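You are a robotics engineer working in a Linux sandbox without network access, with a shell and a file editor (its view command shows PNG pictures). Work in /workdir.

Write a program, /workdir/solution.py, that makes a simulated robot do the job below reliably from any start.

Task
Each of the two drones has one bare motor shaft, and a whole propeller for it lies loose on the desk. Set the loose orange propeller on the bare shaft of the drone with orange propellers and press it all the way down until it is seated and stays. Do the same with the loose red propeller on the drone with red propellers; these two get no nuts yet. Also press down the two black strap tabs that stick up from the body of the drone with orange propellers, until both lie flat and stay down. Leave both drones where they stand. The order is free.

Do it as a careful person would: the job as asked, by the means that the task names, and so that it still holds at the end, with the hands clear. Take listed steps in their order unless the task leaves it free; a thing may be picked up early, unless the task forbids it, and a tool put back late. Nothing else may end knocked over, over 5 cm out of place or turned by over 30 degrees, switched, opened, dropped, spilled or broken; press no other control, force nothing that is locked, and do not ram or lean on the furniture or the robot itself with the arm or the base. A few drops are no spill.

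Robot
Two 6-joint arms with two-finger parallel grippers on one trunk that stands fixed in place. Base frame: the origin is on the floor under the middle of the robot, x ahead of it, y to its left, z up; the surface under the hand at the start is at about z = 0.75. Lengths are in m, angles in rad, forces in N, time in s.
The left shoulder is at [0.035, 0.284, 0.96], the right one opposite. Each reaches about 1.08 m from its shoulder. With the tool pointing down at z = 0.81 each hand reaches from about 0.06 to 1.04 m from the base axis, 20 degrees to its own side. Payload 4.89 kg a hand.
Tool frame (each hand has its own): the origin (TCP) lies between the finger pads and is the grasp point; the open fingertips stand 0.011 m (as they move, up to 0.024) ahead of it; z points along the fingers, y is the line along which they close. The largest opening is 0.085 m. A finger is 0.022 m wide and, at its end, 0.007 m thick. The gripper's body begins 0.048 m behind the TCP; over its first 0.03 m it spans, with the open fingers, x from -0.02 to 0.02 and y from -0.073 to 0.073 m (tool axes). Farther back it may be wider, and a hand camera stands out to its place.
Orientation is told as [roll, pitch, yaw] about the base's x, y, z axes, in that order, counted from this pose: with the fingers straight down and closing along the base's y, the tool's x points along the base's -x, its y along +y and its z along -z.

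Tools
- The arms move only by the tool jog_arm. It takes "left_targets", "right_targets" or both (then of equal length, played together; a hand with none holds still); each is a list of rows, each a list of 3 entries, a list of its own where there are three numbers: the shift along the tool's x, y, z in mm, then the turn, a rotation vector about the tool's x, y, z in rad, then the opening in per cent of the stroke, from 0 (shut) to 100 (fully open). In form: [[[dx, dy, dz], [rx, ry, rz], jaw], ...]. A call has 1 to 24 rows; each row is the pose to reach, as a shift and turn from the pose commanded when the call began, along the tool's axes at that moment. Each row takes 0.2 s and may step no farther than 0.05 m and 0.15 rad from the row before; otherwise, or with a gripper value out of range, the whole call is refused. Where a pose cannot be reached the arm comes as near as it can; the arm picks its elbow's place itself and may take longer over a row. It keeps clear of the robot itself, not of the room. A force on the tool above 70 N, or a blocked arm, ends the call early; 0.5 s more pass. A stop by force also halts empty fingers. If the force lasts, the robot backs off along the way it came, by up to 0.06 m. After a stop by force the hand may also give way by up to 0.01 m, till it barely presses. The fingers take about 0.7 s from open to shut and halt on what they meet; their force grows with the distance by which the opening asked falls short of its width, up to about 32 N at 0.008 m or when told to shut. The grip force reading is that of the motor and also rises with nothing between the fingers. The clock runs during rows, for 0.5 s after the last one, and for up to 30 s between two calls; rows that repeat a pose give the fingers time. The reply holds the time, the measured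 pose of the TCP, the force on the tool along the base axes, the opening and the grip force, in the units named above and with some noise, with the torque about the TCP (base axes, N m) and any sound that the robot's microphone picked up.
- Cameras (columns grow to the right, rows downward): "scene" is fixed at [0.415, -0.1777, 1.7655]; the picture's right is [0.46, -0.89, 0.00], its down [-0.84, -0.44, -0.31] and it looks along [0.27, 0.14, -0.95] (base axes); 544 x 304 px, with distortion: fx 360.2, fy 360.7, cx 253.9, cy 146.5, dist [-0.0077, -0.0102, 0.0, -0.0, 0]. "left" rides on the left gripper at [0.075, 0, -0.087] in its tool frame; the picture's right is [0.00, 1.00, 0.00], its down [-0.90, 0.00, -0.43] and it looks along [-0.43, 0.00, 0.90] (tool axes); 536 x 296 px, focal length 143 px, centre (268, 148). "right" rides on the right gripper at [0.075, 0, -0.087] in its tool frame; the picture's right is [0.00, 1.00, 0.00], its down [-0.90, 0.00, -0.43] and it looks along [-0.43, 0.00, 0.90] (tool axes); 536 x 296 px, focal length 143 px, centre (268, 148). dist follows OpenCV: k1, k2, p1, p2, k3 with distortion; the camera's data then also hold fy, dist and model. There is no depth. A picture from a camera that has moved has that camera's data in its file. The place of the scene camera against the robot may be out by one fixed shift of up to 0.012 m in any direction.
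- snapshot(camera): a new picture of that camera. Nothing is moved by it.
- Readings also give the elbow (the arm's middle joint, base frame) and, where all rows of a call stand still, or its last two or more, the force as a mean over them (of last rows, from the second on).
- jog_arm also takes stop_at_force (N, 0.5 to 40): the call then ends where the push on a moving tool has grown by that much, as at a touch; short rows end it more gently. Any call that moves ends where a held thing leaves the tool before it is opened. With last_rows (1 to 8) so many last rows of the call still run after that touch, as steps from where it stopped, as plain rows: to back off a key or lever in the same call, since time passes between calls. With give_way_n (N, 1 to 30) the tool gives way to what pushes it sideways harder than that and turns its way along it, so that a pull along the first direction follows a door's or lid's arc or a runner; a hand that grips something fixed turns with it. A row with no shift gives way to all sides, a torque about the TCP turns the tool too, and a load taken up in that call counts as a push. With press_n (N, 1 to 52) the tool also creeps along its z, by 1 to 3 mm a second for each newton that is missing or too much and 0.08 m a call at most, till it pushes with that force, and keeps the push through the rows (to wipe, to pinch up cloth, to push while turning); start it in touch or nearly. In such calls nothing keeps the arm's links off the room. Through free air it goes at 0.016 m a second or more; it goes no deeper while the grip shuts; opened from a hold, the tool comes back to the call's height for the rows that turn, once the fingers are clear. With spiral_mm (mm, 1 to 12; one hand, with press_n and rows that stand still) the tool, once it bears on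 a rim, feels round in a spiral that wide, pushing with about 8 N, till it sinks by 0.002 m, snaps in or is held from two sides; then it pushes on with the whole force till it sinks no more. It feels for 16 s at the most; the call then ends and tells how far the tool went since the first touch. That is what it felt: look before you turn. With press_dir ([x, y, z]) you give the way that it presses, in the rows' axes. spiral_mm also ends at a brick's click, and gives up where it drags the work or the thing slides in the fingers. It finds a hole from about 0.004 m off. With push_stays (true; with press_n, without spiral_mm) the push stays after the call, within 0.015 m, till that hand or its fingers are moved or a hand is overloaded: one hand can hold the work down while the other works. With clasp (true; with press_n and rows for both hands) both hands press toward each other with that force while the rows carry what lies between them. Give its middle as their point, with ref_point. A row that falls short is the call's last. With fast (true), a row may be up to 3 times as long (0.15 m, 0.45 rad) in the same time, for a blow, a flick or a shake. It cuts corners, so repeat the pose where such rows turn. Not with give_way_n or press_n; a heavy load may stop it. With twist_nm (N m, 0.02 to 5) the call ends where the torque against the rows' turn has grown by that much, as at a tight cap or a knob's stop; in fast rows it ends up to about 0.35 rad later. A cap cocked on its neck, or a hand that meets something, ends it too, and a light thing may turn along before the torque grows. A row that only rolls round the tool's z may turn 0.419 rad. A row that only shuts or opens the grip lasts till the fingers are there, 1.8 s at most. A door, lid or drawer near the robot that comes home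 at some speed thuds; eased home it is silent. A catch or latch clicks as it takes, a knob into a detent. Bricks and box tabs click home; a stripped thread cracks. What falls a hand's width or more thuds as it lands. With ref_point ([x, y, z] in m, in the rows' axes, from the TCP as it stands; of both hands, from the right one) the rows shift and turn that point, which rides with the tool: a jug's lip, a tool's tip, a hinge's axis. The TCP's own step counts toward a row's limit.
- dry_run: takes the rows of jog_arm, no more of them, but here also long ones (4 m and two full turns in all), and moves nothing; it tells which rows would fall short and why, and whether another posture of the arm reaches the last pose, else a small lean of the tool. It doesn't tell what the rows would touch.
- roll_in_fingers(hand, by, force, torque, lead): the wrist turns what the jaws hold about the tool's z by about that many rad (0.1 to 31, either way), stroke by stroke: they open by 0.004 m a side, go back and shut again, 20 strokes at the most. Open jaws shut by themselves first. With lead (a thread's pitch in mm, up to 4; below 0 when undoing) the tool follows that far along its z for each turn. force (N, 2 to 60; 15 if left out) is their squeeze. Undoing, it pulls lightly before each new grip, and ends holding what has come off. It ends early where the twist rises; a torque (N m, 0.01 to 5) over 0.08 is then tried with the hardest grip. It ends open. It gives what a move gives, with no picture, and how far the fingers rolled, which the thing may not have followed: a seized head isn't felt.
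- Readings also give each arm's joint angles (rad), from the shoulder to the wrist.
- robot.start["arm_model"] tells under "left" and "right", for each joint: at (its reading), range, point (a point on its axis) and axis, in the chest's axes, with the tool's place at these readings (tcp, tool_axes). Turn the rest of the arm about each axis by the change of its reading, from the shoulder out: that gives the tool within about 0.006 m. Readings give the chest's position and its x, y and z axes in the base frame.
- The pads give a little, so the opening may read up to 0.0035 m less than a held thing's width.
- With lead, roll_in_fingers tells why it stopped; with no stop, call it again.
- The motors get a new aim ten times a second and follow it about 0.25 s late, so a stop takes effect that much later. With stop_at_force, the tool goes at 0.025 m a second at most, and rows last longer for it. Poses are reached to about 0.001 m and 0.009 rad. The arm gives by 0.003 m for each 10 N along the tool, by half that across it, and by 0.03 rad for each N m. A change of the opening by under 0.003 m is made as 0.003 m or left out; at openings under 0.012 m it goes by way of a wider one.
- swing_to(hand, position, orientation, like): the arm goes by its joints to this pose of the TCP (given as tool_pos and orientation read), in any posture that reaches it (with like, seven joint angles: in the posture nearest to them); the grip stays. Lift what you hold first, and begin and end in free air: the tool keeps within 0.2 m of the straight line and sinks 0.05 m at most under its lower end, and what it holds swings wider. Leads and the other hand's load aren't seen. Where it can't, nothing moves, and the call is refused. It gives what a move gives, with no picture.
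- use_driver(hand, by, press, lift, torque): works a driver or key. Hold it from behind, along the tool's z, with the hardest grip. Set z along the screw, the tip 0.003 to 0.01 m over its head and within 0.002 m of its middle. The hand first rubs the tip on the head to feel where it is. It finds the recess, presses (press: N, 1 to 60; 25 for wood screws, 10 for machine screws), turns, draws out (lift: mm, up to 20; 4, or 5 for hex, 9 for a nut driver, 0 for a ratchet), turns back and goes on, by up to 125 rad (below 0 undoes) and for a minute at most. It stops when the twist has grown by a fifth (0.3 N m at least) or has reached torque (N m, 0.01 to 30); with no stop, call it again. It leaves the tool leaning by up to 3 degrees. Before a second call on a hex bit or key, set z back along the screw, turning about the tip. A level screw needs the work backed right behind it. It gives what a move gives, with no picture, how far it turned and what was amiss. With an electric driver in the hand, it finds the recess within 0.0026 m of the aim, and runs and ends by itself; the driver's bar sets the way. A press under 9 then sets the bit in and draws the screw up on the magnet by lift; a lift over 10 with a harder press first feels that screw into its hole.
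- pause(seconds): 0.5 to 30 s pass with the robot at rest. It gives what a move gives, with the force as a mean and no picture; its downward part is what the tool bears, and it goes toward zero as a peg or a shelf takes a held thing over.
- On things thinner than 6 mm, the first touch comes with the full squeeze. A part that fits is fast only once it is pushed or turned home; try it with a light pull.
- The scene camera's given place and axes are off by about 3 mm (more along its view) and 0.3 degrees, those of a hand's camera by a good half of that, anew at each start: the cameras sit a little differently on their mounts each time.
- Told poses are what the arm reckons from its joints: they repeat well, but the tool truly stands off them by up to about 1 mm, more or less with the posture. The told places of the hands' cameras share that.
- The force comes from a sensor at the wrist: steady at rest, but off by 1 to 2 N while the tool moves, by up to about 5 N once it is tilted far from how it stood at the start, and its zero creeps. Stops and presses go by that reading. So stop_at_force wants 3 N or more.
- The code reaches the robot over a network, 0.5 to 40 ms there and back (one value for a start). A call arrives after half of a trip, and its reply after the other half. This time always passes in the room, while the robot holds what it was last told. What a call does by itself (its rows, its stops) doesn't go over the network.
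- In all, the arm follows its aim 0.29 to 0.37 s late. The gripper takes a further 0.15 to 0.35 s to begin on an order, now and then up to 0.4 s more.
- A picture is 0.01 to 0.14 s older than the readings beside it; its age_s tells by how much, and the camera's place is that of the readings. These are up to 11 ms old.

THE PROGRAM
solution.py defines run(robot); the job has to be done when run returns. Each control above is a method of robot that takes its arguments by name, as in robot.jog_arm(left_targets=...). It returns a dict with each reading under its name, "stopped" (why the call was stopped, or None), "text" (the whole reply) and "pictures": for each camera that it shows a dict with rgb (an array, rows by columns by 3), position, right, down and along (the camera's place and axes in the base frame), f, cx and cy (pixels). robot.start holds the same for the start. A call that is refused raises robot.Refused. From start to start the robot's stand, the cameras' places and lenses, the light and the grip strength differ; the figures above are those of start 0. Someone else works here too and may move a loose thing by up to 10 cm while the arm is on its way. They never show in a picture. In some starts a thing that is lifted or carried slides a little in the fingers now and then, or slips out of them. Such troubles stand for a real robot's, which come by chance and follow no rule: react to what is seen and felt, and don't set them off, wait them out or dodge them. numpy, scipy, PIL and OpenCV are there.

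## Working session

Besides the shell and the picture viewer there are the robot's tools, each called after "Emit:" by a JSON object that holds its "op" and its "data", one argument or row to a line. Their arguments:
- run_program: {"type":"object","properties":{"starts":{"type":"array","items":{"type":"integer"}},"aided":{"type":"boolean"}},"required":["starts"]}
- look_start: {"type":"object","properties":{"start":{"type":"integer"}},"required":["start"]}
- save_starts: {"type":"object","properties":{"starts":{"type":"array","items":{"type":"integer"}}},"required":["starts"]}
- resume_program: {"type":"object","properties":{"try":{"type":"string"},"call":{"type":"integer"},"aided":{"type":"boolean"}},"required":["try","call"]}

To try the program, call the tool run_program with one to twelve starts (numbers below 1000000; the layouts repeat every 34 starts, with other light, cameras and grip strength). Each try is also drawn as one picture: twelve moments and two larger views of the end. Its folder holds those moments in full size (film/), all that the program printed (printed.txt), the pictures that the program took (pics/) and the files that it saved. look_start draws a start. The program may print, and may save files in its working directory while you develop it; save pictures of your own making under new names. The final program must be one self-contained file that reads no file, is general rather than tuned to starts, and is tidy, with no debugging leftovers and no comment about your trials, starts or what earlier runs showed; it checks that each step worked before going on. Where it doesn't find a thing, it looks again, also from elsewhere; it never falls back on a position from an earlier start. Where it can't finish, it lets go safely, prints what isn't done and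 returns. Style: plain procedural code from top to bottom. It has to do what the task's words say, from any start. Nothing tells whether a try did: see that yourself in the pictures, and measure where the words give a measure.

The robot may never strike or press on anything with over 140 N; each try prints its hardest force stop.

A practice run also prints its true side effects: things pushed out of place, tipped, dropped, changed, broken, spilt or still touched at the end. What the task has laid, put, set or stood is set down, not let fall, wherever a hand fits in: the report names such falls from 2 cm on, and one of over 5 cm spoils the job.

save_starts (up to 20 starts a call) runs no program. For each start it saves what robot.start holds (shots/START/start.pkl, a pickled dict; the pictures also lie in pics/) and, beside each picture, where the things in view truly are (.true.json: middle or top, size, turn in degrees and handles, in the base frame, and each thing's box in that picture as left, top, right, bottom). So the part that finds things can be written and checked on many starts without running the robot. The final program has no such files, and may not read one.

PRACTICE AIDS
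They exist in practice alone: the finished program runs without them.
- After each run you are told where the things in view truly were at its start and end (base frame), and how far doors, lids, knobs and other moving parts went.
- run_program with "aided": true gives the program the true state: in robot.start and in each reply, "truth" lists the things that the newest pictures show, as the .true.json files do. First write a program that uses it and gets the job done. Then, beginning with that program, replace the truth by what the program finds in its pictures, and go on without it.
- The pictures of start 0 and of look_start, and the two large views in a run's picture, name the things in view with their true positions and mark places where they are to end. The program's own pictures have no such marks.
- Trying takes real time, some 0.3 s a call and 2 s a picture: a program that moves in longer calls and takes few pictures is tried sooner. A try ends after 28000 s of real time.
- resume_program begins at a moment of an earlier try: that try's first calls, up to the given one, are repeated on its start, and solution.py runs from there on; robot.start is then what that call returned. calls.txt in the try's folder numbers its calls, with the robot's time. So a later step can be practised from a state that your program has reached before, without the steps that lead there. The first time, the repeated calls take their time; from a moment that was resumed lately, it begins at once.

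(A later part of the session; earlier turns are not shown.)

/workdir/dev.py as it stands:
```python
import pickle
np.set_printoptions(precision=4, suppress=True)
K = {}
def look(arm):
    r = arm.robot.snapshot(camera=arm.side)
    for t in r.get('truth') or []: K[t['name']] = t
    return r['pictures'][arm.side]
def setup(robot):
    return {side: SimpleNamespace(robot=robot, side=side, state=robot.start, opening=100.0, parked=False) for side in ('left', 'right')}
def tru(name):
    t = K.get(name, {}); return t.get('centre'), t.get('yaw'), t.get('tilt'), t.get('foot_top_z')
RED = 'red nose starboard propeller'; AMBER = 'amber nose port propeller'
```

```bash
cd /workdir && wc -l sol.py && cat sol.py
```

```text
889 sol.py
"""Fits the loose orange and red propellers to their drones and presses the orange drone's strap tabs flat."""
from types import SimpleNamespace

import cv2
import numpy as np
from scipy import ndimage
from scipy.spatial.transform import Rotation

def log(*a, **k): f = open('log.txt', 'a'); print(*a, file=f, **k); f.close() #DEV
DROPS = [] #DEV
UP = np.array([0.0, 0.0, 1.0])
DESK = 0.75

# The hand, in its tool frame.
TOOL_DOWN = np.diag([-1.0, 1.0, -1.0])
CAMERA = np.array([0.075, 0.0, -0.087])
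WRIST = np.array([0.0, 0.0, -0.242])
FINGERTIP = 0.024
CORNER = np.array([-0.011, 0.0, FINGERTIP])  # The lowest edge of the fingertips while the hand leans.
LEAN = 0.68  # At this pitch the camera looks straight down between the fingers at a held hub.
PEER = 0.805  # At this pitch it looks straight down past the hub.
FREE_ROWS = 160  # Picture rows from here on show the fingers.

# The left arm, in the base frame.
ARM_FOOT = np.array([0.06, 0.42, 0.96])
WRIST_REACH = 0.885
YAW_RANGE = (-3.08, 2.78)

# A propeller.
HUB_HALF_HEIGHT = 0.004
BLADE_LENGTH = 0.065
BLADES = np.array([(reach * np.cos(angle), reach * np.sin(angle), 0.0)  # Seven points along each blade.
                   for angle in np.radians([0, 120, 240]) for reach in np.linspace(0.018, 0.054, 7)])
LOOSE_HEIGHT = DESK + 0.006
HELD_WIDTH = (0.0127, 0.0145)
TWIST = {'orange': -0.26, 'red': 0.26}  # The blades' slant lets the fingers farthest over the hub at this turn.

# A drone, in its own frame: u toward the tail, v to the left of that.
MOTORS = np.array([[-0.067, -0.091], [-0.067, 0.091], [0.067, -0.091], [0.067, 0.091]])
FRAME = np.array([(*(share * motor), 0.015) for motor in MOTORS for share in (0.4, 0.6, 0.8, 1.0)]
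                 + [(u, 0.0, 0.04) for u in (-0.04, 0.0, 0.04, 0.08)])  # Circles (u, v, radius) that cover it.
MOUNT_AHEAD = 0.049
MOUNTED_HEIGHT = DESK + 0.038
SHAFT_TIP = DESK + 0.0475
STRAP_TOP = DESK + 0.07
TABS = {'nose': (0.006, 0.018), 'tail': (0.051, -0.028)}

TRAVEL_HEIGHT = DESK + 0.15
ATTEMPTS = 16
PROBES = 8
LANDINGS = 3
LOOKOUTS = [(0.78, -0.2), (0.78, 0.2), (0.78, -0.45), (0.78, 0.45), (0.62, -0.25), (0.62, 0.25), (0.78, 0.0)]


# ---------------------------------------------------------------- geometry

def heading(angle):
    angle = np.asarray(angle, float)
    return np.stack([np.cos(angle), np.sin(angle), np.zeros_like(angle)], -1)


def wrapped(angle, period=2 * np.pi):
    return (angle + period / 2) % period - period / 2


def at_height(place, height):
    return np.array([place[0], place[1], height])


def apart(a, b):
    return np.linalg.norm(np.asarray(a)[..., :2] - np.asarray(b)[..., :2], axis=-1)


def placed(poses, model):
    """Where the points (u, v, z) of a model lie when it stands at the poses (x, y, angle)."""
    x, y, angle = np.moveaxis(np.asarray(poses, float)[..., None, :], -1, 0)
    u, v, z = np.asarray(model, float).T
    cos, sin = np.cos(angle), np.sin(angle)
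    return np.stack([x + cos * u - sin * v, y + sin * u + cos * v, z + 0 * x], -1)


def level_grid(middle, half_x, half_y, step):
    x, y = (np.arange(-round(half / step), round(half / step) + 1) * step for half in (half_x, half_y))
    return np.asarray(middle, float) + np.stack([*np.meshgrid(x, y, indexing='ij'), np.zeros((len(x), len(y)))], -1)


def tilt_of(pose):
    return np.linalg.norm(pose[3:5])


def motor_places(pose, height):
    return placed(pose, np.c_[MOTORS, np.full(4, height)])


def tool_axes(orientation):
    return Rotation.from_euler('xyz', orientation).as_matrix() @ TOOL_DOWN


# ---------------------------------------------------------------- seeing

def channels(picture):
    return np.moveaxis(picture['rgb'], 2, 0).astype(np.float32)


def subdued(picture):
    """The colour channels on a scale that keeps glints from outweighing the shade."""
    return 40 * np.log(channels(picture) + 15)


def pixels(picture, points):
    rays = np.asarray(points, float) - picture['position']
    scale = picture['f'] / np.maximum(rays @ picture['along'], 1e-6)
    return (picture['cy'] - 0.5 + scale * (rays @ picture['down']),
            picture['cx'] - 0.5 + scale * (rays @ picture['right']))


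def sample(picture, image, points, order=1):
    return ndimage.map_coordinates(image, pixels(picture, points), order=order, mode='nearest', prefilter=False)


def in_view(picture, points):
    row, column = pixels(picture, points)
    return (row >= 0) & (row < FREE_ROWS) & (column >= 0) & (column < picture['rgb'].shape[1] - 1)


def best_poses(score, tries, steps, spacing, count):
    """The best few poses (x, y, angle) among the tries that lie well apart, each refined and with its score."""
    if len(tries) == 0:
        return []
    values = np.concatenate([score(part) for part in np.array_split(tries, len(tries) // 5000 + 1)])
    around = np.stack(np.meshgrid(*[np.arange(-2, 3)] * 3), -1).reshape(-1, 3) * steps
    found = []
    while len(tries) and len(found) < count:
        pose = tries[np.argmax(values)]
        others = apart(tries, pose) > spacing
        tries, values = tries[others], values[others]
        for scale in (1, 1, 0.5, 0.25, 0.125):
            pose = pose + scale * around[np.argmax(score(pose + scale * around))]
        found.append((pose, score(pose[None])[0]))
    return sorted(found, key=lambda entry: -entry[1])


def best_place(score, guess, reach):
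    """The place level with the guess and within reach of it that scores best, with its score."""
    step = 0.0006
    while step > 2e-5:
        tries = level_grid(guess, reach, reach, step).reshape(-1, 3)
        values = score(tries)
        guess, reach, step = tries[np.argmax(values)], step, step / 3
    return guess, values.max()


def drones_in(picture):
    """Poses where four dark arms and an orange camera mount show."""
    red, green, blue = channels(picture)
    orange, dark = np.clip(red - blue, 0, 80) / 80, -np.log(np.maximum(green, blue) + 20)
    along = np.concatenate([np.linspace(0.42, 0.72, 5)[:, None] * motor for motor in MOTORS])
    across = along[:, ::-1] * [1, -1] / np.linalg.norm(along, axis=1, keepdims=True)
    arm_edges = [np.c_[np.r_[along + side * across, along - side * across], np.full(40, DESK + 0.012)]
                 for side in (0.0035, 0.0105)]
    rim = np.array([(-1, -0.5), (-1, 0.5), (1, -0.5), (1, 0.5), (-0.5, -1), (0.5, -1), (-0.5, 1), (0.5, 1)])
    mount_edges = [np.c_[rim * half - [MOUNT_AHEAD, 0], np.full(8, DESK + 0.05)]
                   for half in ((0.016, 0.012), (0.024, 0.020))]

    def score(poses):
        arms = np.subtract(*(sample(picture, dark, placed(poses, points)) for points in arm_edges))
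        mount = np.subtract(*(sample(picture, orange, placed(poses, points)) for points in mount_edges))
        return 0.7 * np.tanh(arms / 0.6).mean(1) + 0.3 * mount.mean(1)

    grid = level_grid(at_height(picture['position'], DESK + 0.05), 0.3, 0.45, 0.004)
    mounts = grid[cv2.blur(sample(picture, orange, grid) * in_view(picture, grid), (6, 6)) > 0.35]
    angles = np.radians(np.arange(-180, 180, 5))
    tries = mounts[:, None] + MOUNT_AHEAD * heading(angles)
    tries[..., 2] = angles
    return best_poses(score, tries.reshape(-1, 3), (0.002, 0.002, 0.03), 0.12, 3)


def along_blades(picture, image, blades):
    """An image's values on the blades and to either side of them, for many placings of BLADES."""
    lines = blades.reshape(len(blades), 3, -1, 3)
    across = np.cross(lines[:, :, -1:] - lines[:, :, :1], lines[:, :, 3:4] - picture['position'])
    across /= np.linalg.norm(across, axis=-1, keepdims=True)
    values = [sample(picture, image, lines + offset * across) for offset in (-0.0025, 0.0025, -0.012, 0.012)]
    return values[:2], values[2:]


def blade_scores(picture, blades, coldest=-255):
    """How much warmer than its surroundings each of the three blades looks, for many placings of BLADES."""
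    red, green, blue = channels(picture)
    on, beside = along_blades(picture, np.maximum(red - 0.35 * (green + blue), coldest), blades)
    return np.tanh((np.mean(on, 0) - np.max(beside, 0)) / 27).mean(2)


def hub_scores(picture, hubs):
    """How much these places look like a hub, which is a small disc of deep red on both kinds of propeller."""
    red, green, _ = channels(picture)
    depth = np.maximum(red - green, 0) / (red + green + 40)
    return sample(picture, ndimage.gaussian_filter(depth, 2) - ndimage.gaussian_filter(depth, 7), hubs) / 0.3


def propellers_at(picture, hubs, height, count):
    """Poses of level propellers at or near these hub places."""
    def score(poses):
        blades = blade_scores(picture, placed(poses, BLADES + height * UP))
        return (blades.mean(1) + blades.min(1)) / 2

    angles = np.radians(np.arange(0, 120, 8))
    tries = np.c_[np.repeat(hubs[:, :2], len(angles), 0), np.tile(angles, len(hubs))]
    return best_poses(score, tries, (0.0015, 0.0015, 0.05), 0.03, count)


def blade_colour(picture, blades):
    """Orange blades are yellower than their surroundings and red ones are not, whatever the camera's colour cast."""
    _, green, blue = channels(picture)
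    on, beside = along_blades(picture, (green - blue) / (green + blue + 20), blades)
    return 'orange' if np.percentile(on, 75) - np.median(beside) > 0.1 else 'red'


def loose_propellers_in(picture, colour, other_motors):
    """Poses of propellers of this colour that are not on one of the other motors, the clearest first."""
    red, green, _ = channels(picture)
    camera = picture['position']
    behind = camera + (other_motors - camera) * (camera[2] - LOOSE_HEIGHT) / (camera[2] - MOUNTED_HEIGHT)
    grid = level_grid(at_height(camera, LOOSE_HEIGHT), 0.25, 0.45, 0.004)
    redness = cv2.blur(sample(picture, red - green, grid), (7, 7))
    likely = grid[(redness > cv2.blur(redness, (31, 31)) + 4) & in_view(picture, grid)]
    likely = likely[apart(likely[:, None], behind).min(1) > 0.04]
    found = propellers_at(picture, likely, LOOSE_HEIGHT, 4)
    return [pose for pose, score in found if score > 0.45 and apart(pose, behind).min() > 0.04
            and blade_colour(picture, placed([pose], BLADES + LOOSE_HEIGHT * UP)) == colour]


def tilted(poses, model):
    """Where the points of a model lie at the poses (x, y, z, tilt about x, tilt about y, angle)."""
    turns = Rotation.from_rotvec(poses[:, 3:] * [1, 1, 0]) * Rotation.from_rotvec(poses[:, 3:] * [0, 0, 1])
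    return poses[:, None, :3] + np.einsum('nij,kj->nki', turns.as_matrix(), model)


def tilted_propeller_in(pictures, place, other_motors):
    """The pose in space near a place that fits several pictures of a propeller best, with its score."""
    grid = np.stack([level_grid(at_height(place, height), 0.08, 0.08, 0.002)
                     for height in np.arange(LOOSE_HEIGHT, STRAP_TOP + 0.01, 0.003)])
    likeness = np.median([hub_scores(picture, grid) for picture in pictures], 0)  # A glint may hide it in one.
    peaks = likeness == ndimage.maximum_filter(likeness, (1, 7, 7))
    peaks &= apart(grid[..., None, :], other_motors).min(-1) > 0.04
    hubs = grid[peaks][np.argsort(-likeness[peaks])[:60]]
    dice = np.random.default_rng(0)
    poses = np.c_[np.repeat(hubs, 700, 0), dice.uniform(-1.05, 1.05, (700 * len(hubs), 3))]
    for scale in np.geomspace(1, 0.1, 8):
        blades = tilted(poses, BLADES)
        # Nothing counts as colder than black here, or a drone's arm on the green mat would pass for a blade.
        scores = np.mean([0.4 * hub_scores(picture, poses[:, :3]) + 0.6 * blade_scores(picture, blades, 12).mean(1)
                          for picture in pictures], 0)
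        best = poses[np.argsort(-scores)[:200]]
        changes = dice.normal(size=(20 * len(best), 6)) * [0.0015, 0.0015, 0.003, 0.15, 0.15, 0.1]
        poses = np.r_[best, np.repeat(best, 20, 0) + scale * changes]
    return best[0], scores.max()


def ring_centre(picture, images, guess, radius, reach):
    """The centre about which the images are most nearly the same all round, and how nearly (0 to 1)."""
    radii = np.linspace(0.1, 1, 12)
    rings = radii[:, None, None] * radius * heading(np.arange(32) * np.pi / 16)
    weights = np.sqrt(radii) / np.sqrt(radii).sum()

    def score(centres):
        between = within = 0
        for image in images:
            values = sample(picture, image, centres[:, None, None] + rings, 3)
            means = values.mean(2)
            between = between + (means - (means @ weights)[:, None]) ** 2 @ weights
            within = within + values.var(2) @ weights
        return between / (between + within + 4.0)

    return best_place(score, guess, reach)


def dark_spot(picture, image, guess, reach, inner, outer):
    """The place where a small circle is darkest against an evenly bright wider one, and by how much."""
    circle = heading(np.arange(16) * np.pi / 8)

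    def score(centres):
        middle, rim = (sample(picture, image, centres[:, None] + radius * circle, 3) for radius in (inner, outer))
        return rim.mean(1) - 0.5 * rim.std(1) - middle.mean(1)

    return best_place(score, guess, reach)


def tip_in(picture, guess):
    """The tip of a shaft seen from above, or None."""
    tip, score = ring_centre(picture, subdued(picture), guess, 0.0035, 0.0025)
    log('  tip', np.round(tip * 1000, 1), np.round((tip - guess)[:2] * 1000, 1), round(score, 2)) #DEV
    return tip if score > 0.3 else None


def motor_in(picture, guess):
    """The middle of a bare motor seen from above, or None."""
    motor, roundness = ring_centre(picture, subdued(picture), guess, 0.018, 0.007)
    log('  shaft', np.round(motor * 1000, 1), round(roundness, 2)) #DEV
    return motor if roundness > 0.2 else None


def hole_in(picture, guess, reach):
    """The hole of a propeller's hub seen from above, or None."""
    red, green, _ = channels(picture)
    spot, contrast = dark_spot(picture, np.log((red + 15) / (green + 15)), guess, reach, 0.0012, 0.0042)
    hole, score = ring_centre(picture, [red - green], spot, 0.0048, 0.0006)
    if score < 0.9 or contrast < 0.4: log('  hole', np.round(hole * 1000, 1), np.round((hole - guess)[:2] * 1000, 1), round(contrast, 2), round(score, 2)) #DEV
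    return hole if contrast > 0.05 and score > 0.65 else None


def raised_tabs(picture, pose):
    """The tabs whose white print does not face up, as it does when they lie flat."""
    grey = channels(picture).min(0)
    raised = []
    for name, (u, v) in TABS.items():
        patches = [level_grid([u, middle, STRAP_TOP], 0.005, half, 0.001).reshape(-1, 3)
                   for middle, half in ((0.85 * v, 0.012), (v - np.sign(v) * 0.03, 0.005))]
        label, strap = (sample(picture, grey, placed(pose, patch)) for patch in patches)
        log('  tab', name, np.percentile(label, 75) - np.median(strap)) #DEV
        if np.percentile(label, 75) < np.median(strap) + 50:
            raised.append(name)
    return raised


# ---------------------------------------------------------------- moving

def reading(arm, name):
< truncated lines 331-614 >
...s the height of what it lies on, or None."""
    ahead = heading(yaw)
    arm.opening = 28.0
    if travel_to(arm, *leaning_at(pose[:3] - 0.013 * ahead + 0.024 * UP, yaw), stop_at_force=5):
        return None
    hub = hole_in(look(arm), pose[:3], 0.008)
    if hub is None:
        return None
    touched = move_to(arm, *leaning_at(at_height(hub - 0.013 * ahead, DESK - 0.008), yaw), step=0.003, stop_at_force=4)
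    floor = corner_of(arm)[2]
    hub = hole_in(look(arm), at_height(hub, floor + HUB_HALF_HEIGHT), 0.004)
    log('  floor', floor) #DEV
    if not touched or floor > DESK + 0.009 or hub is None:
        return None
    arm.opening = 20.0
    move_to(arm, *leaning_at(at_height(hub + 0.001 * ahead, floor + 0.002), yaw), step=0.002)
    squeeze(arm, 13, 9)
    return floor


def pick_up(arm, pose, yaw):
    """Lifts a propeller that lies flat by its hub; gives where its hole is in the tool's frame, or None."""
    floor = pinch_hub(arm, pose, yaw)
    if floor is not None and holds_hub(arm):
        position, axes = tool_pose(arm)
        expected = at_height(corner_of(arm) + 0.003 * heading(yaw), floor + HUB_HALF_HEIGHT)
        shift(arm, 0.012 * UP, 0.006)
        hole = held_hole(arm, look(arm), axes.T @ (expected - position))
        if hole is not None:
            lifted, axes = tool_pose(arm)
            log('  held', np.round(1000 * (hole - corner_of(arm)) @ np.array([heading(yaw), UP]).T, 1), reading(arm, 'grip_width'), reading(arm, 'grip_force')) #DEV
            return axes.T @ (hole - lifted)
        move_to(arm, position, yaw, LEAN, step=0.005, stop_at_force=4)
    log('  no hold', floor, reading(arm, 'grip_width'), reading(arm, 'grip_force')) #DEV
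    let_go(arm)
    return None


def carry(arm, position, yaw, pitch, drones):
    """Takes the held propeller to a pose, only as high up as the drones on the way ask for."""
    way = np.linspace(reading(arm, 'tool_pos'), position, 20)
    crosses = any(apart(way, drone.pose).min() < 0.095 for drone in drones.values())
    height = leaning_at((STRAP_TOP + 0.03 if crosses else SHAFT_TIP + 0.013) * UP, yaw)[0][2]
    return (rise_to(arm, height) or cross_to(arm, at_height(position, height), yaw, pitch)
            or move_to(arm, position, yaw, pitch))


def put_down(arm, place, yaw, lean, drones):
    """Sets the propeller down with its hub at a place, if the fingers still hold it."""
    if reading(arm, 'grip_force') > 5:
        position = leaning_at(at_height(place, DESK - 0.002), yaw, lean)[0]
        if not carry(arm, position + 0.025 * UP, yaw, lean, drones):
            move_to(arm, position, yaw, lean, step=0.005, stop_at_force=3)
    let_go(arm)


def hub_depth(arm, grip):
    """How far the held hub's underside is below the tip of a shaft."""
    return SHAFT_TIP + HUB_HALF_HEIGHT - hub_of(arm, grip)[2]


def peering_at(shaft, yaw):
    """The tool's position, yaw and pitch from which the camera sees a shaft past the held hub."""
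    return shaft + 0.15 * UP - tool_axes([0, PEER, yaw]) @ CAMERA, yaw, PEER


def hover_over(arm, tip, grip, yaw):
    """Brings the held hub just above a shaft's tip and tells why it did not get there, if so."""
    aim = tip + (0.002 + HUB_HALF_HEIGHT) * UP
    stopped = move_to(arm, aim + 0.001 * UP - tool_axes([0, LEAN, yaw]) @ grip, yaw, LEAN)
    for _ in range(LANDINGS):
        log('    land', np.round(1000 * (aim - hub_of(arm, grip)), 2)) #DEV
        if stopped or apart(aim, hub_of(arm, grip)) < 0.0003:
            break
        # The arm ignores very small steps, so the correction rides on a hop.
        step = 0.6 * (aim - hub_of(arm, grip))
        stopped = jog(arm, np.array([step + 0.003 * UP, step]) @ tool_pose(arm)[1])
    return stopped


def thread_onto(arm, shaft, grip, yaw):
    """Lowers the held hub over the shaft that the hand peers at, and tells whether it went on."""
    for misses in range(PROBES):
        picture = look(arm)
        hole, tip = held_hole(arm, picture, grip), tip_in(picture, shaft)
        if hole is None or tip is None:
            return False
        position, axes = tool_pose(arm)
        grip = axes.T @ (hole - position)
        # Each miss moves the aim farther along a spiral round the tip, in case the camera sits a little off.
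        if hover_over(arm, tip + 0.00015 * (np.sqrt(misses) * heading(2.4 * misses) - heading(yaw)), grip, yaw):
            return False
        before = hub_of(arm, grip) #DEV
        shift(arm, (hub_depth(arm, grip) - 0.011) * UP, 0.0012, stop_at_force=3)
        log('  probe', arm.side, 'depth %.1f' % (1000 * hub_depth(arm, grip)), hub_depth(arm, grip) > 0.008, np.round(1000 * np.array([heading(yaw), heading(yaw + np.pi / 2)]) @ (before - tip), 2), 'snap' in arm.state['text']) #DEV
        # A hub that misses rocks the drone, so it has to go deeper than that.
        if hub_depth(arm, grip) > 0.008:
            return held_hole(arm, look(arm), grip) is not None
        if shift(arm, (hub_depth(arm, grip) + 0.007) * UP, 0.004) or move_to(arm, *peering_at(shaft, yaw)):
            return False
    return False


def press_home(arm):
    """Presses straight down, harder if need be, and tells whether something was heard to snap home."""
    for force in (20, 30):
        if 'snap' not in arm.state['text']:
            jog(arm, np.zeros((4, 3)), press_n=force, press_dir=(-UP @ tool_pose(arm)[1]).tolist())
            log('  press', force, 'corner %.1f' % (1000 * (corner_of(arm)[2] - SHAFT_TIP)), 'snap' in arm.state['text'], reading(arm, 'grip_width')) #DEV
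    return 'snap' in arm.state['text']


def press_with_fingertips(arm, hub, yaw):
    """Presses on a hub above a motor with a fingertip on either side; gives 'seated', 'threaded' or 'loose'."""
    hole = hole_in(look_down(arm, hub, SHAFT_TIP + 0.15, yaw, LEAN), hub, 0.005)
    arm.opening = 10.0
    found = 'loose'
    if hole is not None and not travel_to(arm, at_height(hole, SHAFT_TIP + 0.015 + FINGERTIP), yaw):
        touched = move_to(arm, at_height(hole, MOUNTED_HEIGHT - 0.01 + FINGERTIP), yaw, step=0.003, stop_at_force=4)
        log('  fingertips', np.round(hole - hub, 4), reading(arm, 'tool_pos')[2] - FINGERTIP, reading(arm, 'grip_width')) #DEV
        if touched and reading(arm, 'tool_pos')[2] - FINGERTIP < SHAFT_TIP:
            found = 'seated' if press_home(arm) else 'threaded'
    rise_to(arm, TRAVEL_HEIGHT)
    return found


def way_out(pose, place, site):
    """The level direction that takes a propeller's blades clear of the drones soonest, and best toward a place."""
    ways = heading(np.radians(np.arange(0, 360, 10)))
    paths = tilted(pose[None], BLADES) + np.linspace(0.005, 0.05, 10)[:, None, None, None] * ways[:, None]
    # A blade slides over a drone's arm, but not past its motor.
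    crowding = np.maximum(0.015 - clearance(paths, site), 0) + 3 * np.maximum(0.025 - apart(paths, site.motor), 0)
    return ways[np.argmin((crowding ** 2).sum((0, 2)) + 0.02 * apart(paths[-1].mean(1), place))]


def move_by_hub(arm, pose, grasp, place, site, drones):
    """Draws a propeller that lies low against a drone away from it and sets it down at a place."""
    arm.opening = 24.0
    if not travel_to(arm, *leaning_at(pose[:3] + 0.024 * UP, grasp.yaw), stop_at_force=4):
        hole = hole_in(look(arm), pose[:3], 0.008)
        corner = (pose[:3] if hole is None else hole) + 0.0015 * heading(grasp.yaw) * (-1 if grasp.lean == LEAN else 1)
        move_to(arm, *leaning_at(corner + 0.02 * UP, grasp.yaw, grasp.lean))
        move_to(arm, *leaning_at(at_height(corner, DESK - 0.005), grasp.yaw, grasp.lean), step=0.003, stop_at_force=3)
        floor = corner_of(arm)[2] #DEV
        if corner_of(arm)[2] < max(pose[2], LOOSE_HEIGHT + 0.005) + 0.003:
            shift(arm, 0.0015 * UP)
            squeeze(arm, 13)
        log('  by hub', round(grasp.yaw, 2), round(grasp.lean, 2), round(grasp.room, 3), hole is not None, 'floor %.4f' % floor, reading(arm, 'grip_width'), reading(arm, 'grip_force'), reading(arm, 'force')) #DEV
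        draw = 0.04 * way_out(pose, place, site) + 0.012 * UP
        if reading(arm, 'grip_force') > 5 and not shift(arm, draw, 0.005, stop_at_force=3):
            put_down(arm, place, grasp.yaw, grasp.lean, drones)
            return
    log('  by hub failed', round(grasp.yaw, 2), round(grasp.room, 3), corner_of(arm)[2], (arm.state['stopped'] or '')[:50]) #DEV
    let_go(arm)


def blade_holds(pose, site):
    """The ways to put the upright fingers to both sides of a propeller's blade, the roomiest and lowest first."""
    outline = [(u, v, 0.0) for u in (-0.011, 0.0, 0.011) for v in (-0.021, 0.021)]
    holds = []
    for point in tilted(pose[None], BLADES).reshape(3, -1, 3)[:, -2]:
        angle = np.arctan2(point[1] - pose[1], point[0] - pose[0])
        room = clearance(placed([*point[:2], angle], outline), site).min()
        merit = min(room, 0.015) + 0.012 * np.cos(angle - site.outward) - 0.3 * point[2] - 0.02 * (room < 0)
        holds.append(SimpleNamespace(point=point, yaw=wrapped(angle, np.pi), room=room, merit=merit))
    return sorted(holds, key=lambda hold: -hold.merit)


def move_by_blade(arm, pose, hold, place, site):
    """Lifts a propeller that is caught on a drone by the edges of a blade and sets it down at a place."""
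    arm.opening = 32.0
    log('  blade [', np.round(hold.point, 3), round(hold.room, 3)) #DEV
    if not travel_to(arm, hold.point + (0.025 + FINGERTIP) * UP, hold.yaw, stop_at_force=4):
        move_to(arm, hold.point + (FINGERTIP - 0.016) * UP, hold.yaw, step=0.003, stop_at_force=3)
        start = reading(arm, 'tool_pos')
        if start[2] - FINGERTIP < max(hold.point[2], LOOSE_HEIGHT) + 0.005:
            # Shutting any farther on a blade whose edges are not caught would roll the propeller against the drone.
            set_fingers(arm, 12)
        log('  blade [', 'taken', start[2], reading(arm, 'tool_pos')[2], reading(arm, 'grip_width'), reading(arm, 'force'), reading(arm, 'grip_force')) #DEV
        if reading(arm, 'grip_force') > 5 and reading(arm, 'grip_width') > 0.0115:
            # A propeller that is not on top of the motor is first drawn out from under the others' blades.
            drawn = start + 0.012 * UP + 0.02 * (pose[2] < MOUNTED_HEIGHT - 0.003) * way_out(pose, place, site)
            above = start + (place[:3] - pose[:3]) * [1, 1, 0] + (SHAFT_TIP + 0.01 - DESK) * UP
            for position in (drawn, at_height(drawn, above[2]), above, at_height(above, DESK + FINGERTIP)):
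                if move_to(arm, position, hold.yaw, step=0.005, stop_at_force=3):
                    break
        set_fingers(arm, 32)
    rise_to(arm, TRAVEL_HEIGHT)


def move_clear(arm, pose, place, site, drones, failures):
    """Moves a propeller from a drone to a free place: a low one by its hub, a high one by a blade, or else in turn."""
    roomy = [grasp for grasp in grasps(pose, site) if grasp.room > -0.004]
    if roomy and (pose[2] < DESK + 0.022) == (failures % 3 < 2):
        move_by_hub(arm, pose, roomy[failures // 3 % len(roomy)], place, site, drones)
    else:
        holds = blade_holds(pose, site)
        holds = holds[:1] + [hold for hold in holds[1:] if hold.room > 0]
        move_by_blade(arm, pose, holds[failures % len(holds)], place, site)


def fit_propeller(arms, colour, drones):
    """Tells whether the loose propeller of this colour was heard to snap home and is then seen on its motor."""
    bare = pose = first_place = None
    failures, snapped = 0, False
    for _ in range(ATTEMPTS):
        drone = find_drone(arms, colour, drones)
        if not drone:
            return False
        if snapped and drone.mounted[bare] > 0.35:
            return True
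        if first_place is None:
            bare = np.argmin(drone.mounted)
        site = site_of(drones, colour, bare)
        last_seen, pose = pose, find_propeller(arms, site, site.motor if first_place is None else first_place)
        log('  propeller', colour, None if pose is None else np.round(pose, 3)) #DEV
        if pose is None:
            continue
        first_place = pose[:3] if first_place is None else first_place
        free_place = first_place if is_open(first_place, site) else site.motor + 0.16 * heading(site.outward)
        failures = failures + 1 if last_seen is not None and apart(pose, last_seen) < 0.015 else 0
        arm = arm_for(arms, (pose[:3] + site.motor) / 2)

        # A propeller that was left on its shaft only needs the press, and is never pulled at.
        if apart(pose, site.motor) < 0.005 and tilt_of(pose) < 0.4:
            found = press_with_fingertips(arm, at_height(site.motor, pose[2]), site.yaw)
            if found == 'threaded' and (snapped or failures >= 2):
                return snapped
            snapped = snapped or found == 'seated'
            if found != 'loose' or snapped or failures < 2:
                continue
        snapped = False
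        if not is_open(pose, site):
            move_clear(arm, pose, free_place, site, drones, failures)
            continue

        shaft = motor_in(look_down(arm, site.motor, SHAFT_TIP + 0.15, site.yaw, LEAN), site.motor)
        if shaft is None:
            continue
        yaws = [grasp.yaw for grasp in grasps(pose, site) if grasp.lean == LEAN]
        yaw = yaws[failures // 2 % len(yaws)]
        grip = pick_up(arm, pose, yaw)
        if grip is None:
            continue
        if DROPS: drop(arm, shaft + (0.007 + HUB_HALF_HEIGHT) * UP - tool_axes([0, LEAN, site.yaw]) @ grip, site.yaw, drones, free_place, grip, colour); continue #DEV
        if carry(arm, *peering_at(shaft, site.yaw), drones) or not thread_onto(arm, shaft, grip, site.yaw):
            put_down(arm, free_place, yaw, LEAN, drones)
            continue
        snapped = press_home(arm)
        let_go(arm)
    return False


# ---------------------------------------------------------------- the job

def run(robot):
    arms = {side: SimpleNamespace(robot=robot, side=side, state=robot.start, opening=100.0, parked=False)
            for side in ('left', 'right')}
    drones, seated = {}, {'orange': False, 'red': False}
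    try:
        find_drone(arms, 'red', drones)
        press_tabs(arms, drones)
        for colour in seated:
            seated[colour] = fit_propeller(arms, colour, drones)
        press_tabs(arms, drones)
    except robot.Refused as refusal:
        print('A move was refused:', refusal)
        for arm in arms.values():
            if arm.opening < 20:
                shift(arm, (DESK - corner_of(arm)[2]) * UP, 0.015, stop_at_force=3)
            let_go(arm)
    for arm in arms.values():
        park(arm)

    missing = [f'the {colour} propeller is not seated' for colour in seated if not seated[colour]]
    raised = drones['orange'].raised if 'orange' in drones else TABS
    missing += [f'the {name} tab is not seen lying flat' for name in raised]
    print('Not done: ' + ', '.join(missing) if missing else 'Both propellers are seated and both tabs lie flat.')
```

```bash
cd /workdir && cat fin.sh mk.sh e207.py st.txt; ls runs | tail -20
```

```text
#!/bin/bash
grep -v '#DEV' /workdir/sol.py > /workdir/solution.py
python -c "import ast;ast.parse(open('/workdir/solution.py').read())"
#!/bin/bash
# solution = sol.py without run() + experiment
python - "$1" <<'P'
import sys
s=open('/workdir/sol.py').read(); s=s[:s.index('def run(robot)')]
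open('/workdir/solution.py','w').write(s+open('/workdir/dev.py').read()+open('/workdir/'+sys.argv[1]).read())
P
ATTEMPTS = 30
NAME = {'orange': AMBER, 'red': RED}
MOT = {'orange': 'amber drone nose port motor', 'red': 'red drone nose starboard motor'}
class Done(Exception): pass
CUR = {'watch': False}
def drop(arm, over, yaw, drones, pose, grip, colour):
    d = DROPS.pop(0)
    if d is None:
        put_down(arm, pose, reading(arm, 'orientation')[2], drones); raise Done
    shaft = at_height(over + tool_axes([0, LEAN, yaw]) @ grip, SHAFT_TIP)
    fwd = shaft - pose[:3]; fwd[2] = 0; fwd /= np.linalg.norm(fwd)
    if carry(arm, *peering_at(shaft + d[0] * fwd + d[1] * np.cross(UP, fwd), yaw), drones): log('REAL SLIP')
    set_fingers(arm, 24); rise_to(arm, TRAVEL_HEIGHT)
    look(arm); log('DROP', d, colour, tru(NAME[colour]))
_jog = jog
def jog(arm, shifts, turns=None, **options):
    s = _jog(arm, shifts, turns, **options)
    if CUR['watch']:
        import sys
        f = sys._getframe(1)
        while f.f_code.co_name not in ('lift_by_blade', 'move_by_blade', 'move_by_hub', 'move_clear'): f = f.f_back
        if reading(arm, 'tool_pos')[2] < TRAVEL_HEIGHT - 0.005 or CUR['m'] is None:
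            look(arm); m = np.array(tru(MOT[CUR['colour']])[0])
            moved = 0 if CUR['m'] is None else 1000 * apart(m, CUR['m']); CUR['m'] = m
            log('     %s:%d z %.3f w %.4f %s' % (f.f_code.co_name, f.f_lineno, reading(arm, 'tool_pos')[2], reading(arm, 'grip_width'), 'STOP' if s else ''), tru(NAME[CUR['colour']]), 'MOVED %.0f' % moved if moved > 1.9 else '')
    return s
_mc = move_clear
def move_clear(arm, pose, place, site, drones, failures):
    CUR.update(watch=True, m=None, colour=site.colour); log('RESCUE')
    _mc(arm, pose, place, site, drones, failures)
    CUR['watch'] = False
_fd = find_drone
def find_drone(arms, colour, drones):
    old = drones[colour].pose if colour in drones else None
    d = _fd(arms, colour, drones)
    if d and old is not None and (apart(d.pose, old) > 0.004 or abs(d.pose[2] - old[2]) > 0.04): log('  DRONE MOVED', np.round(d.pose - old, 3))
    return d
def run(robot):
    arms = setup(robot); drones = {}
    side = 'left' if robot.start['left_orientation'][1] > 0.5 else 'right'
    colour = 'red' if side == 'left' else 'orange'
    p = np.array(robot.start[side + '_tool_pos'])
    arms['left' if side == 'right' else 'right'].parked = True
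    find_drone(arms, colour, drones); find_drone(arms, 'red' if colour == 'orange' else 'orange', drones)
    bare = int(colour == 'red')
    for failures in range(TRIES):
        site = site_of(drones, colour, bare)
        pose = examine_propeller(arm_for(arms, site.motor), site.motor + 0.02 * heading(site.outward), site) if failures == 0 else find_propeller(arms, site, site.motor + 0.16 * heading(site.outward))
        log('  propeller', colour, None if pose is None else np.round(pose, 3))
        if pose is None: continue
        if is_open(pose, site): break
        strategy(arm_for(arms, site.motor), pose, site.motor + 0.16 * heading(site.outward), site, drones, failures)
        find_drone(arms, colour, drones)
    print(''.join(l[:125].rstrip()+'\n' for l in open('log.txt') if any(k in l for k in ('MOVED','by hub','  blade [','propeller','STOP'))))
TRIES = 3
def strategy(*a): move_clear(*a)
064_start1 True 34(o 0.682,-0.145 z0.785 t29) 92(o 0.673,-0.142 z0.767 t13) 179(o 0.692,-0.159 z0.785 t29) 237(o 0.692,-0.159 z0.784 t28) 319(r 0.692,0.233 z0.763 t11) 384(r 0.703,0.223 z0.763 t14) 521(r 0.705,0.229 z0.769 t27) 571(r 0.692,0.215 z0.759 t0)
064_start2 True 34(o 0.729,-0.189 z0.782 t26) 90(o 0.729,-0.188 z0.782 t33) 208(o 0.73,-0.191 z0.759 t0) 272(o 0.744,-0.214 z0.786 t31) 346(r 0.738,0.154 z0.759 t0) 424(r 0.737,0.154 z0.759 t0) 482(r 0.745,0.149 z0.762 t24) 534(r 0.791,0.204 z0.764 t15)
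064_start52 True 34(o 0.733,-0.196 z0.785 t30) 90(o 0.716,-0.212 z0.759 t1) 140(o 0.712,-0.212 z0.759 t1) 204(o 0.738,-0.179 z0.778 t28) 362(r 0.737,0.18 z0.759 t15) 448(r 0.752,0.186 z0.764 t10) 500(r 0.74,0.191 z0.76 t16) 695(r 0.745,0.187 z0.762 t11)
065_start1 True 35(o 0.683,-0.146 z0.786 t30) 94(o 0.672,-0.143 z0.767 t10) 184(o 0.675,-0.131 z0.772 t30) 243(o 0.68,-0.13 z0.773 t30) 326(r 0.694,0.231 z0.764 t11) 401(r 0.691,0.216 z0.759 t9) 493(r 0.691,0.216 z0.758 t9) 554(r 0.691,0.21 z0.759 t7)
065_start2 True 35(o 0.728,-0.188 z0.782 t32) 129(o 0.743,-0.201 z0.782 t33) 180(o 0.741,-0.189 z0.776 t25) 355(o 0.759,-0.218 z0.784 t26) 431(r 0.743,0.159 z0.758 t9) 499(r 0.744,0.173 z0.758 t10)
065_start52 True 35(o 0.727,-0.201 z0.785 t30) 92(o 0.737,-0.182 z0.78 t30) 224(o 0.748,-0.188 z0.785 t37) 275(o 0.736,-0.179 z0.778 t28) 351(r 0.742,0.188 z0.763 t12) 426(r 0.728,0.209 z0.76 t8) 489(r 0.744,0.195 z0.76 t18) 540(r 0.749,0.186 z0.759 t0)
068_start2 True 34(o 0.721,-0.186 z0.766 t11) 88(o 0.741,-0.167 z0.77 t32) 150(o 0.752,-0.161 z0.769 t29) 206(o 0.75,-0.176 z0.776 t29) 470(r 0.754,0.163 z0.765 t33) 526(r 0.746,0.183 z0.759 t0) 580(r 0.735,0.177 z0.769 t26) 659(r 0.738,0.186 z0.763 t13)
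068_start3 True 34(o 0.681,-0.198 z0.786 t30) 96(o 0.688,-0.18 z0.785 t37) 152(o 0.676,-0.182 z0.777 t26) 295(o 0.666,-0.236 z0.762 t17) 657(r 0.69,0.164 z0.759 t11) 711(r 0.696,0.197 z0.764 t16) 765(r 0.687,0.182 z0.771 t28) 844(r 0.691,0.192 z0.761 t7)
068_start52 True 34(o 0.732,-0.197 z0.786 t30) 96(o 0.719,-0.217 z0.771 t40) 231(o 0.67,-0.219 z0.756 t5) 310(o 0.74,-0.184 z0.78 t24) 406(r 0.738,0.179 z0.759 t16) 510(r 0.757,0.186 z0.775 t33) 566(r 0.728,0.211 z0.758 t7) 695(r 0.738,0.17 z0.759 t12)
069_start1 True 34(o 0.67,-0.143 z0.761 t10) 670(o 0.676,-0.091 z0.768 t29) 796(r 0.689,0.235 z0.759 t0) 853(r 0.693,0.229 z0.761 t7) 910(r 0.707,0.225 z0.77 t29) 963(r 0.695,0.216 z0.759 t11)
069_start2 True 34(o 0.723,-0.187 z0.766 t12) 368(o 0.741,-0.196 z0.766 t12) 481(o 0.722,-0.171 z0.763 t171) 538(o 0.715,-0.179 z0.759 t180) 693(r 0.722,0.159 z0.76 t6) 1028(r 0.68,0.162 z0.763 t16)
069_start52 True 34(o 0.726,-0.195 z0.783 t26) 502(o 0.737,-0.205 z0.759 t0) 559(o 0.73,-0.21 z0.759 t0) 616(o 0.766,-0.177 z0.787 t33) 717(r 0.737,0.179 z0.76 t17) 797(r 0.746,0.18 z0.764 t11) 851(r 0.731,0.182 z0.759 t0) 908(r 0.732,0.175 z0.759 t0)
064_start52
065_start1
065_start2
065_start52
066_start2
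067_start2
068_start2
068_start3
068_start52
069_start1
069_start2
069_start52
070_start2
071_start1
072_start1
073_start52
074_start1
075_start52
076_start1
077_start52
```

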